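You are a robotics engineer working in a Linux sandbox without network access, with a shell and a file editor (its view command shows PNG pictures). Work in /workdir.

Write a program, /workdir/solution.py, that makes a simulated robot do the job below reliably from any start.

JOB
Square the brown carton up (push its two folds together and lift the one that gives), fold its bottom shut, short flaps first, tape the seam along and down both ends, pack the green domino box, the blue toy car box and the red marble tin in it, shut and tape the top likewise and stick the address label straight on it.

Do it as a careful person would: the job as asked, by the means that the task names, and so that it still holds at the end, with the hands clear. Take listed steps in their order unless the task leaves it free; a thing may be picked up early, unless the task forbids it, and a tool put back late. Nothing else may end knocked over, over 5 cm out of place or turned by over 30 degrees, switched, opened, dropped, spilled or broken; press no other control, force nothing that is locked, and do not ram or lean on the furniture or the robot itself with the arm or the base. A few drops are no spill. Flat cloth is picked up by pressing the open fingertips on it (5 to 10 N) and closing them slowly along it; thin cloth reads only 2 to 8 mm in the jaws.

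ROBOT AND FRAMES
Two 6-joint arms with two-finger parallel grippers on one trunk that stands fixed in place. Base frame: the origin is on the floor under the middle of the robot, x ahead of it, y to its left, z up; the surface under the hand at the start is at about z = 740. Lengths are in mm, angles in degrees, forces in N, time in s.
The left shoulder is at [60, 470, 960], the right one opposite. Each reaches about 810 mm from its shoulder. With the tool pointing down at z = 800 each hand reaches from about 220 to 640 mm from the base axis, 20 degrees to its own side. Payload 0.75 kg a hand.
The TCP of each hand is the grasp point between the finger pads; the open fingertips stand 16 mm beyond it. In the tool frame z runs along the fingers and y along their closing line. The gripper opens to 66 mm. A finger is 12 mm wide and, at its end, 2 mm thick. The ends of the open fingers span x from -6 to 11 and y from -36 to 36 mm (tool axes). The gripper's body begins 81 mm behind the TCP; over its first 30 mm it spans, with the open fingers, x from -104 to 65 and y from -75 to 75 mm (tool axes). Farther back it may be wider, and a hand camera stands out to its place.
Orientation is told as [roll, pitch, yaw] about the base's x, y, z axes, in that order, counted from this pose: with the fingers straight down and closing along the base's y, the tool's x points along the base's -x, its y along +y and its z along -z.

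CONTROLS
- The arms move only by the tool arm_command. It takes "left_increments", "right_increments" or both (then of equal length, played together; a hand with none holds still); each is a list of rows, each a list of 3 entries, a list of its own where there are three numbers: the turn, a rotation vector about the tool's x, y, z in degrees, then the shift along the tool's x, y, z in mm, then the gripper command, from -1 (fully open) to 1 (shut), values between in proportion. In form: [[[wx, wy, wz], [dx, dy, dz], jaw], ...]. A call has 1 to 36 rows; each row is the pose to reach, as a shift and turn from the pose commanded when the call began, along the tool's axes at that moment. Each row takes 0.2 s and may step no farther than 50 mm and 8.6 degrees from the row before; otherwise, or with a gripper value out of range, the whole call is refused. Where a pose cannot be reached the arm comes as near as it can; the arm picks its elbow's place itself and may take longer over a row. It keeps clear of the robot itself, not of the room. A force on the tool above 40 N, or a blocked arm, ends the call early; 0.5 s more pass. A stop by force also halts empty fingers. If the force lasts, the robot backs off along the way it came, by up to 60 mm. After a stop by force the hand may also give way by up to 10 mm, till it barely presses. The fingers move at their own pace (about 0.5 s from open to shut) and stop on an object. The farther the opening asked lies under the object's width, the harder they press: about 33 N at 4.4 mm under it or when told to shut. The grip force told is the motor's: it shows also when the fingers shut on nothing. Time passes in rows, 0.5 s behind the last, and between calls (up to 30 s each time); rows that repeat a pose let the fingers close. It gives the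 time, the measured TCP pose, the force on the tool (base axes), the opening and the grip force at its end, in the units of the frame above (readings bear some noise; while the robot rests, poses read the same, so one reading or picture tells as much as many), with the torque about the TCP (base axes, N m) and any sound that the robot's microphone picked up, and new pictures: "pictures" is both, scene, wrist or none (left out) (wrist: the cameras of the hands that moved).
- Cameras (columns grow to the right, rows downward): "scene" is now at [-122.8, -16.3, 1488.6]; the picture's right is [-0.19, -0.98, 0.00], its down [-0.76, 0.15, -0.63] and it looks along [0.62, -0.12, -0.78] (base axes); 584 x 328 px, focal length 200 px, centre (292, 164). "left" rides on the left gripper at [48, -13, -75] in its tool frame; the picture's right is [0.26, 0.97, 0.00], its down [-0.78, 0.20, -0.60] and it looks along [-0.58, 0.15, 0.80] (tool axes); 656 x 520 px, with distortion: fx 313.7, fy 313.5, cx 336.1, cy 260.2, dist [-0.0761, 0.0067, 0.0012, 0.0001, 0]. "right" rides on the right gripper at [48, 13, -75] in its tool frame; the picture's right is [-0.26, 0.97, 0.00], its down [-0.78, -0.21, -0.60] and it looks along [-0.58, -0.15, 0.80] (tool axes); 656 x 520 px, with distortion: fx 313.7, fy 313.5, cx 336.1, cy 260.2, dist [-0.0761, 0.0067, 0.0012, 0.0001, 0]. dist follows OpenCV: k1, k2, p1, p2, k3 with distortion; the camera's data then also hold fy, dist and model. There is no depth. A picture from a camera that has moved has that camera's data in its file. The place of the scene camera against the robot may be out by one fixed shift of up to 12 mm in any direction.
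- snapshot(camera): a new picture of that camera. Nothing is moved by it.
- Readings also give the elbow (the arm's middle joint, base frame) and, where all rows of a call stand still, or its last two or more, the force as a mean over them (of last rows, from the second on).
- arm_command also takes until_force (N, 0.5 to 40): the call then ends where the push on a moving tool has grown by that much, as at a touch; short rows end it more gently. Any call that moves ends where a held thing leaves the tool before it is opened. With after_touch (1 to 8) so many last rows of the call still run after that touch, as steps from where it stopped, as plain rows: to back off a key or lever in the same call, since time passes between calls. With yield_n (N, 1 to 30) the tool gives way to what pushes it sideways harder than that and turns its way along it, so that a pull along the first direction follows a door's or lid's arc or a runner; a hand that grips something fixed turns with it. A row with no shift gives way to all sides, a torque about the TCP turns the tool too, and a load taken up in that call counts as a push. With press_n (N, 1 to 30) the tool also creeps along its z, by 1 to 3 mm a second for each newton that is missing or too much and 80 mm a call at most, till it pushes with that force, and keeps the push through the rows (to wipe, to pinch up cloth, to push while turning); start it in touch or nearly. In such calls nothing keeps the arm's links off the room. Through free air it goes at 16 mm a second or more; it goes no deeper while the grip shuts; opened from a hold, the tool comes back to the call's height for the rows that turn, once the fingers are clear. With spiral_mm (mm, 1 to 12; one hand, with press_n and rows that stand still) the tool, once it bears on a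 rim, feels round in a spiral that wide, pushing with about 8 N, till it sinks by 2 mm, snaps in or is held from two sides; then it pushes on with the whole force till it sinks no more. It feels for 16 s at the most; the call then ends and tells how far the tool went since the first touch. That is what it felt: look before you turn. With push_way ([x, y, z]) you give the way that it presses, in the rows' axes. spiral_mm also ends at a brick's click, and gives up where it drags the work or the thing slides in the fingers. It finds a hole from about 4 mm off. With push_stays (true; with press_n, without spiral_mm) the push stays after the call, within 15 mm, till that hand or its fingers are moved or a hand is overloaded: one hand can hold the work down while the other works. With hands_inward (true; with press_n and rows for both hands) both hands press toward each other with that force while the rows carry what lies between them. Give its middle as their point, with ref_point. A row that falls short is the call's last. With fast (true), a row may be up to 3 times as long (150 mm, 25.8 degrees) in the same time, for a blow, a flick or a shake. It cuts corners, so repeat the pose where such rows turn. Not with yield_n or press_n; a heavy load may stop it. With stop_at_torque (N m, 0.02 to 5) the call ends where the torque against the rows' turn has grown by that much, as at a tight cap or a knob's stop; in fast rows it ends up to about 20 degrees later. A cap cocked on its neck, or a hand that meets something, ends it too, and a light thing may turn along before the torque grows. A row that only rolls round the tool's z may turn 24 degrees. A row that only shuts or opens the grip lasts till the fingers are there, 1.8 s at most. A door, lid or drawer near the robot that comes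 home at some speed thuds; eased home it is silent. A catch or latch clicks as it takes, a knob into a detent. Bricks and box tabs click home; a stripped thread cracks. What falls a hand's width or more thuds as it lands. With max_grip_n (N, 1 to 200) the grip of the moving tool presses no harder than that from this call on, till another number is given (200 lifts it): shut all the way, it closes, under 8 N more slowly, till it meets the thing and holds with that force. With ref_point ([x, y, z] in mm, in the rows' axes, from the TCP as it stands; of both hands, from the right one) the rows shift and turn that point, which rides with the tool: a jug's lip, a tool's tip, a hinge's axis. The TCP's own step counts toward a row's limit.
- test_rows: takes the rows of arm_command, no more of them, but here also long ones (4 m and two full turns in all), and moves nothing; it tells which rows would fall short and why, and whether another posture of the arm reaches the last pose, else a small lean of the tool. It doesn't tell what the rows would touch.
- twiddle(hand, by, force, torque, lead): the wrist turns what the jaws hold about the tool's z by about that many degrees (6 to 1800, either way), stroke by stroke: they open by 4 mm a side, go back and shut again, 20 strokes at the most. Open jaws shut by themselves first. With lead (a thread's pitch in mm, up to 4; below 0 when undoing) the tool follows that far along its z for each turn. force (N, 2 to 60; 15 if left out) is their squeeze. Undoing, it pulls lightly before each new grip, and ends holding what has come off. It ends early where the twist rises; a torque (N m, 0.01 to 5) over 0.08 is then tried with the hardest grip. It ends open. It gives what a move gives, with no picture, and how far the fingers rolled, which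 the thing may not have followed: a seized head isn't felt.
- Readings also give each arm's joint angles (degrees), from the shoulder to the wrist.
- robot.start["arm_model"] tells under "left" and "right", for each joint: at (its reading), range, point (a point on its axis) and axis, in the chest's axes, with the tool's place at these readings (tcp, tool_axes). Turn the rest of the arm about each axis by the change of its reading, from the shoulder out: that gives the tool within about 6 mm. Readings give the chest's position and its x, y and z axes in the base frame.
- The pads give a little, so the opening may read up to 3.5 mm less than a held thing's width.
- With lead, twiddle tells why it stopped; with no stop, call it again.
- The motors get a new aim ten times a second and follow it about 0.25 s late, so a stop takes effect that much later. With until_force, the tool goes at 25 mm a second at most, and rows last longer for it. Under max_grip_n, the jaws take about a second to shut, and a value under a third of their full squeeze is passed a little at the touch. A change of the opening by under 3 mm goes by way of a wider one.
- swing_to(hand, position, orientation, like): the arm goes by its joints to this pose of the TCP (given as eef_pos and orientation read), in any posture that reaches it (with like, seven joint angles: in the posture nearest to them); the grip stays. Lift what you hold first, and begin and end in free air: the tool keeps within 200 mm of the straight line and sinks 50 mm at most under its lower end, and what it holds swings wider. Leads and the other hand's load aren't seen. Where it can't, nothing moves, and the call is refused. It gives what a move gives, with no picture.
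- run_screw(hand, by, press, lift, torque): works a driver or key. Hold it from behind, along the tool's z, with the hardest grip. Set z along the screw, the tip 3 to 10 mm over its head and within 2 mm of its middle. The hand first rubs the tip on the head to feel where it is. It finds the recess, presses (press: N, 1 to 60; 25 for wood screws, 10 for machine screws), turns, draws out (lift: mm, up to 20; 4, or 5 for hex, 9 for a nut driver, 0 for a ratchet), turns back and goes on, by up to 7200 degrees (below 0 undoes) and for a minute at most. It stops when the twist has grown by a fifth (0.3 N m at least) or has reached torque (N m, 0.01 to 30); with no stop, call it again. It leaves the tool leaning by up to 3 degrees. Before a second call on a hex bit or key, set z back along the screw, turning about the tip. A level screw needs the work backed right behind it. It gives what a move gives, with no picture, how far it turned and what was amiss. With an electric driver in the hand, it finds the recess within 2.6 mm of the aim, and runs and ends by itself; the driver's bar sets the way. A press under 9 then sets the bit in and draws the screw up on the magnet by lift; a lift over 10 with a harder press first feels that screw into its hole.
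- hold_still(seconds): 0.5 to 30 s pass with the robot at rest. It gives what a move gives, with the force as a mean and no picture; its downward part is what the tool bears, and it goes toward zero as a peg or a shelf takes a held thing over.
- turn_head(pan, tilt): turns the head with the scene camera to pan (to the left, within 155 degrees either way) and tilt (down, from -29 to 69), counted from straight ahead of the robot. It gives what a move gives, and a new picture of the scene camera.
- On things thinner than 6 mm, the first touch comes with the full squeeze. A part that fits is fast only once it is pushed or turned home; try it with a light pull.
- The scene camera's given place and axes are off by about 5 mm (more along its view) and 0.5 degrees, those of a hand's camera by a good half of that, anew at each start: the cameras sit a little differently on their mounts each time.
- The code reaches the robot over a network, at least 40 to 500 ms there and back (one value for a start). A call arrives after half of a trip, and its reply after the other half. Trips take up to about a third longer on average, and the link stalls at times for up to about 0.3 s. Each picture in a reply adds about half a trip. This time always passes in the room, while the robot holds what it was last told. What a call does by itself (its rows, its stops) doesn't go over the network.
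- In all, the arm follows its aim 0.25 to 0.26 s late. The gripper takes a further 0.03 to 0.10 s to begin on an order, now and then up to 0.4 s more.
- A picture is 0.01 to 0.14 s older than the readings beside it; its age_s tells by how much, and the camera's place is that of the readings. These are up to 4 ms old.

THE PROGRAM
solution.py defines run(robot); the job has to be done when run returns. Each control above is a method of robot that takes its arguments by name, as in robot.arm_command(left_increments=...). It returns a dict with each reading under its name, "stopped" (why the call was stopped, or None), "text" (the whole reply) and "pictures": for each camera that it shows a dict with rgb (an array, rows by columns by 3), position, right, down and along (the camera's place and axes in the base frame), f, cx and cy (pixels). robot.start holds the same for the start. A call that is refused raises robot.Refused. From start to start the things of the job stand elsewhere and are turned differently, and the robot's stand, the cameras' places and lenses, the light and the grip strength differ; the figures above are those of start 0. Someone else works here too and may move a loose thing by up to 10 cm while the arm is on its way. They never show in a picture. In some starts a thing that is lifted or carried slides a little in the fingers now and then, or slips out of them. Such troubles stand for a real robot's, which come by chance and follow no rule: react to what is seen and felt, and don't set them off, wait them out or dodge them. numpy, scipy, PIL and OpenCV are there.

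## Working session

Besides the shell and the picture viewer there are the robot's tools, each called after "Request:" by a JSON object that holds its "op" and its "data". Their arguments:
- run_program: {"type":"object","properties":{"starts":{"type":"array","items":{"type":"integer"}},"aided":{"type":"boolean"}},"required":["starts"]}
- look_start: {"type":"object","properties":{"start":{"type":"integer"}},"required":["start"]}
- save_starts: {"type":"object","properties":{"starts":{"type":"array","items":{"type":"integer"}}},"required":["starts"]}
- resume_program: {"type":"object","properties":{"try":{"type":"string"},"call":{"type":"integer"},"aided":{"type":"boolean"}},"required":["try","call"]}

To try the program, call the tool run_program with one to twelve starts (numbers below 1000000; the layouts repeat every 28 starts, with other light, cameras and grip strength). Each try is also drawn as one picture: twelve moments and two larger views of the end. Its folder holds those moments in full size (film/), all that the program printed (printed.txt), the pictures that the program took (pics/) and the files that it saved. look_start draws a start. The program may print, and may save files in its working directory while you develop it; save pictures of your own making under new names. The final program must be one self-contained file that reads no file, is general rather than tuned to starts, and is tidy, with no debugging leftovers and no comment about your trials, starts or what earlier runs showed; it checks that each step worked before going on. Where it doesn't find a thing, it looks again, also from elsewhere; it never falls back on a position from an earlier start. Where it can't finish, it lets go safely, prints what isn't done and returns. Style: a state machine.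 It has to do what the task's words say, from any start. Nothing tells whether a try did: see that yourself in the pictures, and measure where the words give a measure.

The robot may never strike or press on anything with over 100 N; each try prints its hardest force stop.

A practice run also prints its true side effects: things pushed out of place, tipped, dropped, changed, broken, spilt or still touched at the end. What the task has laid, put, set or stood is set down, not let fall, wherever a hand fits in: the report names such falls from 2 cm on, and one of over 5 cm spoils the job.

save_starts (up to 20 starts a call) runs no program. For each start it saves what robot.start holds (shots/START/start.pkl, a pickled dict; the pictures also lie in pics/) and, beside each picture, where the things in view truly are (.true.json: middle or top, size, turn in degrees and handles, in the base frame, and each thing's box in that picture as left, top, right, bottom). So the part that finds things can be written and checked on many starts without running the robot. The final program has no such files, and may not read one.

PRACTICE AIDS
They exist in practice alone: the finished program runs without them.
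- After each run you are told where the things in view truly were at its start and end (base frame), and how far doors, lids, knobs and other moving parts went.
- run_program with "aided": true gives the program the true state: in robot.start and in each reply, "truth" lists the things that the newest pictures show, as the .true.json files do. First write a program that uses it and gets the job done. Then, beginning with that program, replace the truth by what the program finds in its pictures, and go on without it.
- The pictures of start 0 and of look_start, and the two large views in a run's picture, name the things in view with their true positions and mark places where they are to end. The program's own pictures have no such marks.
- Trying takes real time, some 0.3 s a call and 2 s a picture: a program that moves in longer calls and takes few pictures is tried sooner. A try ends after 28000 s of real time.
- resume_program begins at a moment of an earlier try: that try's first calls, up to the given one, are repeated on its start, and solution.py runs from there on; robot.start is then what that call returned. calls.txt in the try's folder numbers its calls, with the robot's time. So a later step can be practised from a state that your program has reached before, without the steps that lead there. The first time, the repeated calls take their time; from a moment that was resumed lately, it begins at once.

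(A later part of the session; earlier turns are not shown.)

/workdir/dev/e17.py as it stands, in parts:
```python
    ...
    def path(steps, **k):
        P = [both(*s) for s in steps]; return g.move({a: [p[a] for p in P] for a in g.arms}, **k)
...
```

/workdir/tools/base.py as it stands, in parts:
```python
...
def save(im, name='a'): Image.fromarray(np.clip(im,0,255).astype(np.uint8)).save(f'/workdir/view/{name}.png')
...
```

View /workdir/view/b.png

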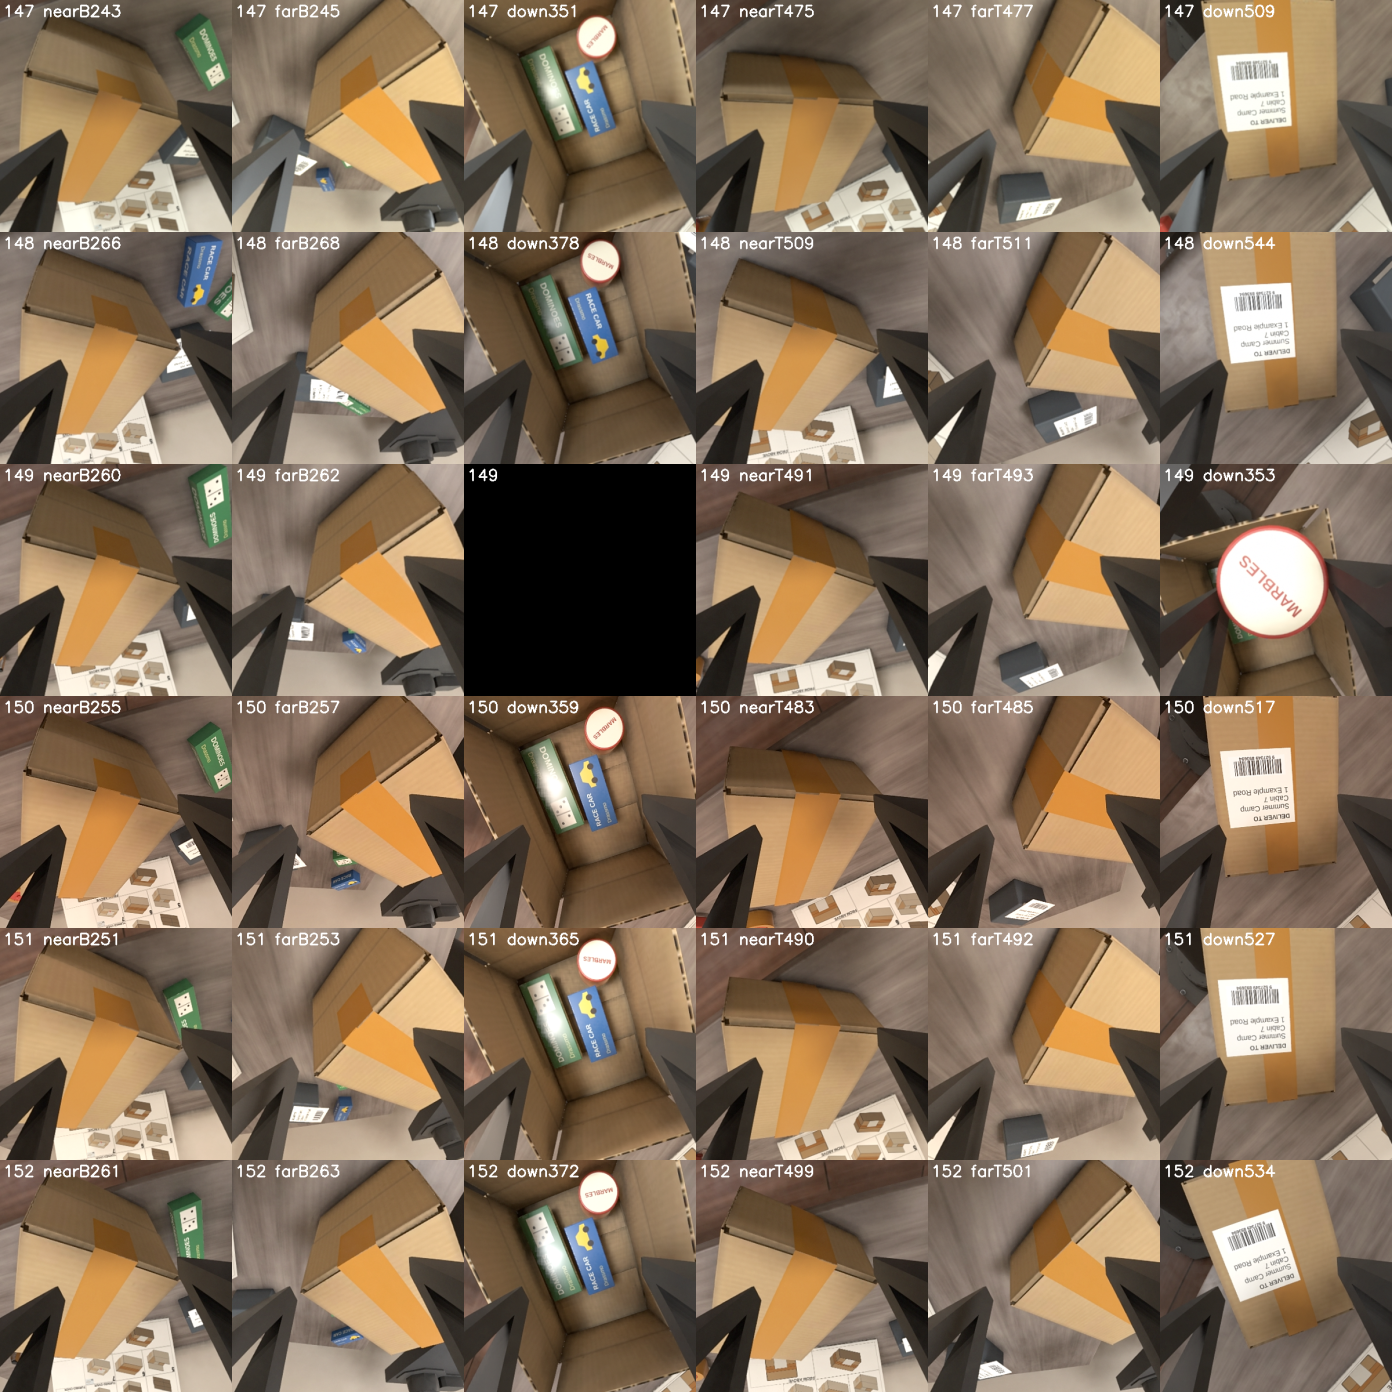

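View /workdir/view/a.png

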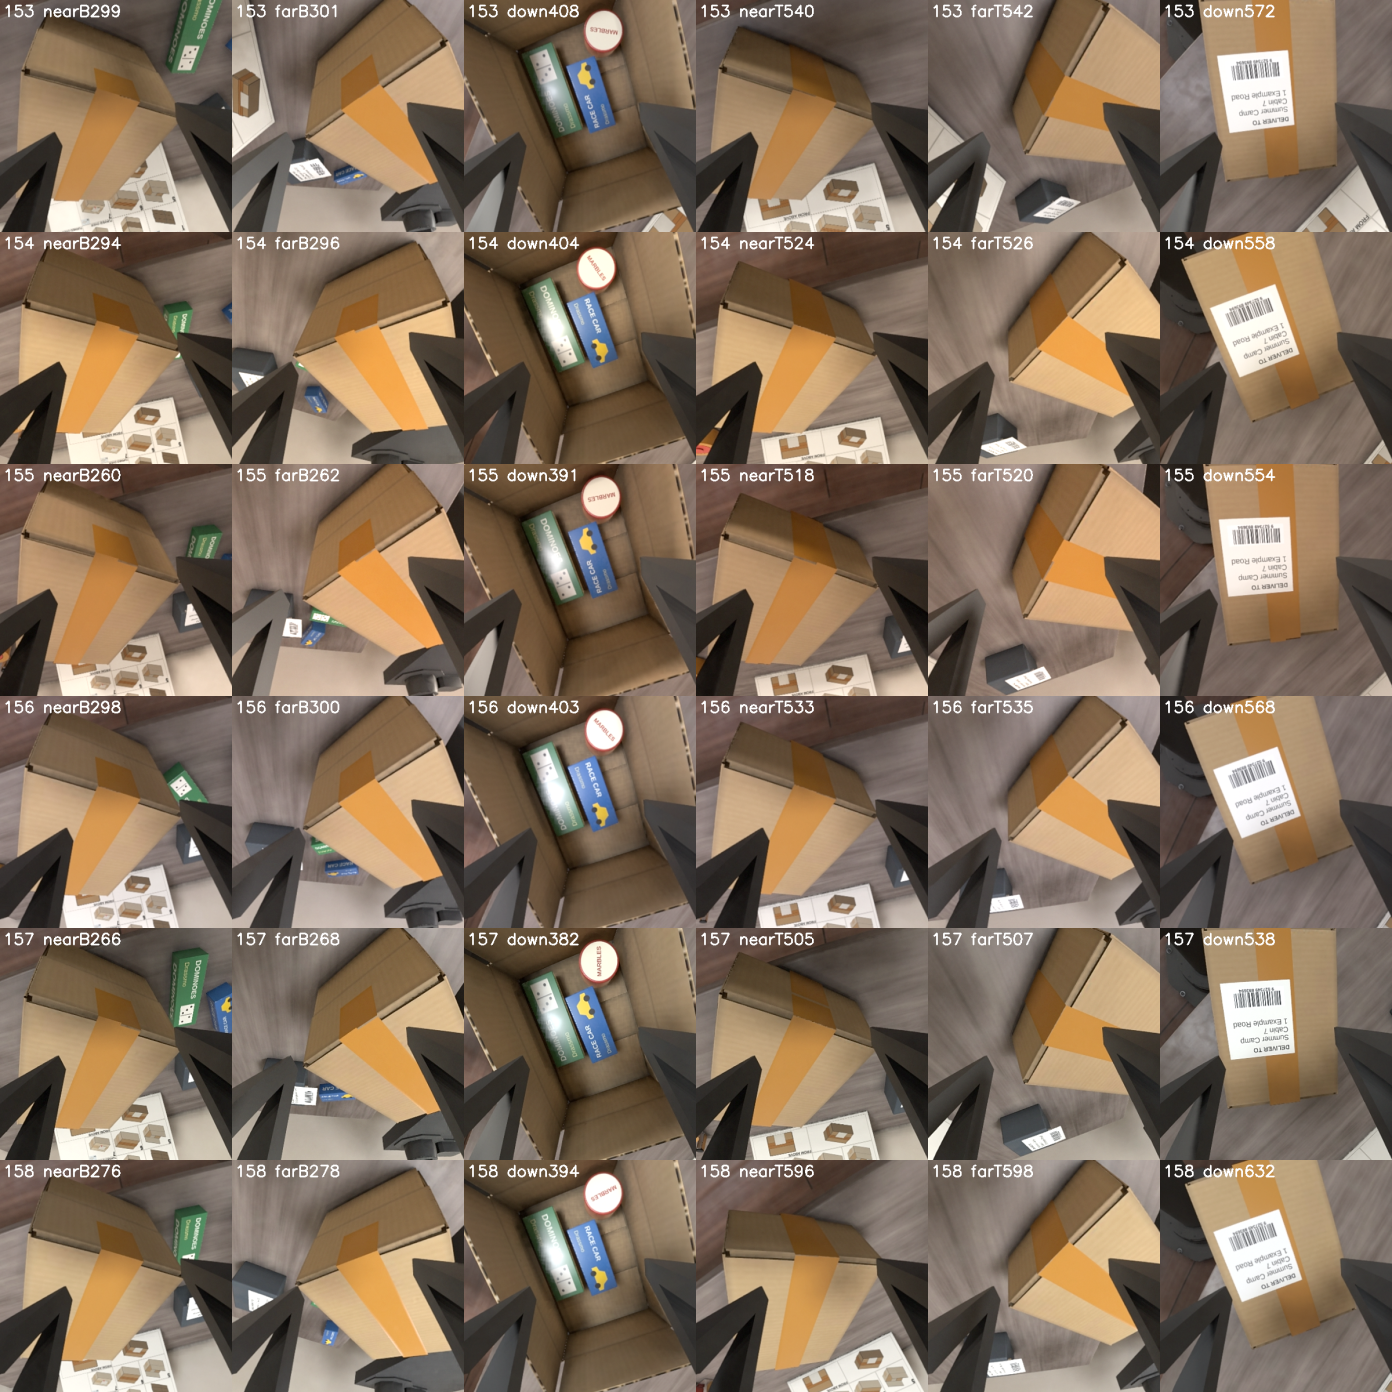

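```bash
cd /workdir && python3 tools/fv.py 102 v 158; python3 - <<'E'
import glob,os,numpy as np,cv2
from PIL import Image
def pics(s,lo,hi,cam='right'): return [f for f in sorted(glob.glob(f'runs/102_start{s}/pics/*_{cam}.png')) if lo<=int(os.path.basename(f)[:3])<=hi]
fs=pics(149,354,385)[:1]+pics(149,0,999)[-1:]+pics(158,440,600); print([os.path.basename(f) for f in fs])
ims=[cv2.putText(np.array(Image.open(f).convert('RGB')),f[14:17]+' '+os.path.basename(f)[:3],(5,40),0,1.3,(255,255,0),3) for f in fs]
ims+=[0*ims[0]]*(-len(ims)%5)
W=np.vstack([np.hstack(ims[i:i+5]) for i in range(0,len(ims),5)])
Image.fromarray(cv2.resize(W,None,fx=.48,fy=.48,interpolation=cv2.INTER_AREA)).save('view/a.png')
E
```

```text
158 down212 nearB276 farB278 down382 down394 down460 nearT521 down533 nearT596 farT598 down632
['365_right.png', '527_right.png', '447_right.png', '450_right.png', '460_right.png', '462_right.png', '466_right.png', '518_right.png', '521_right.png', '523_right.png', '533_right.png', '535_right.png', '541_right.png', '593_right.png', '596_right.png', '598_right.png']
```

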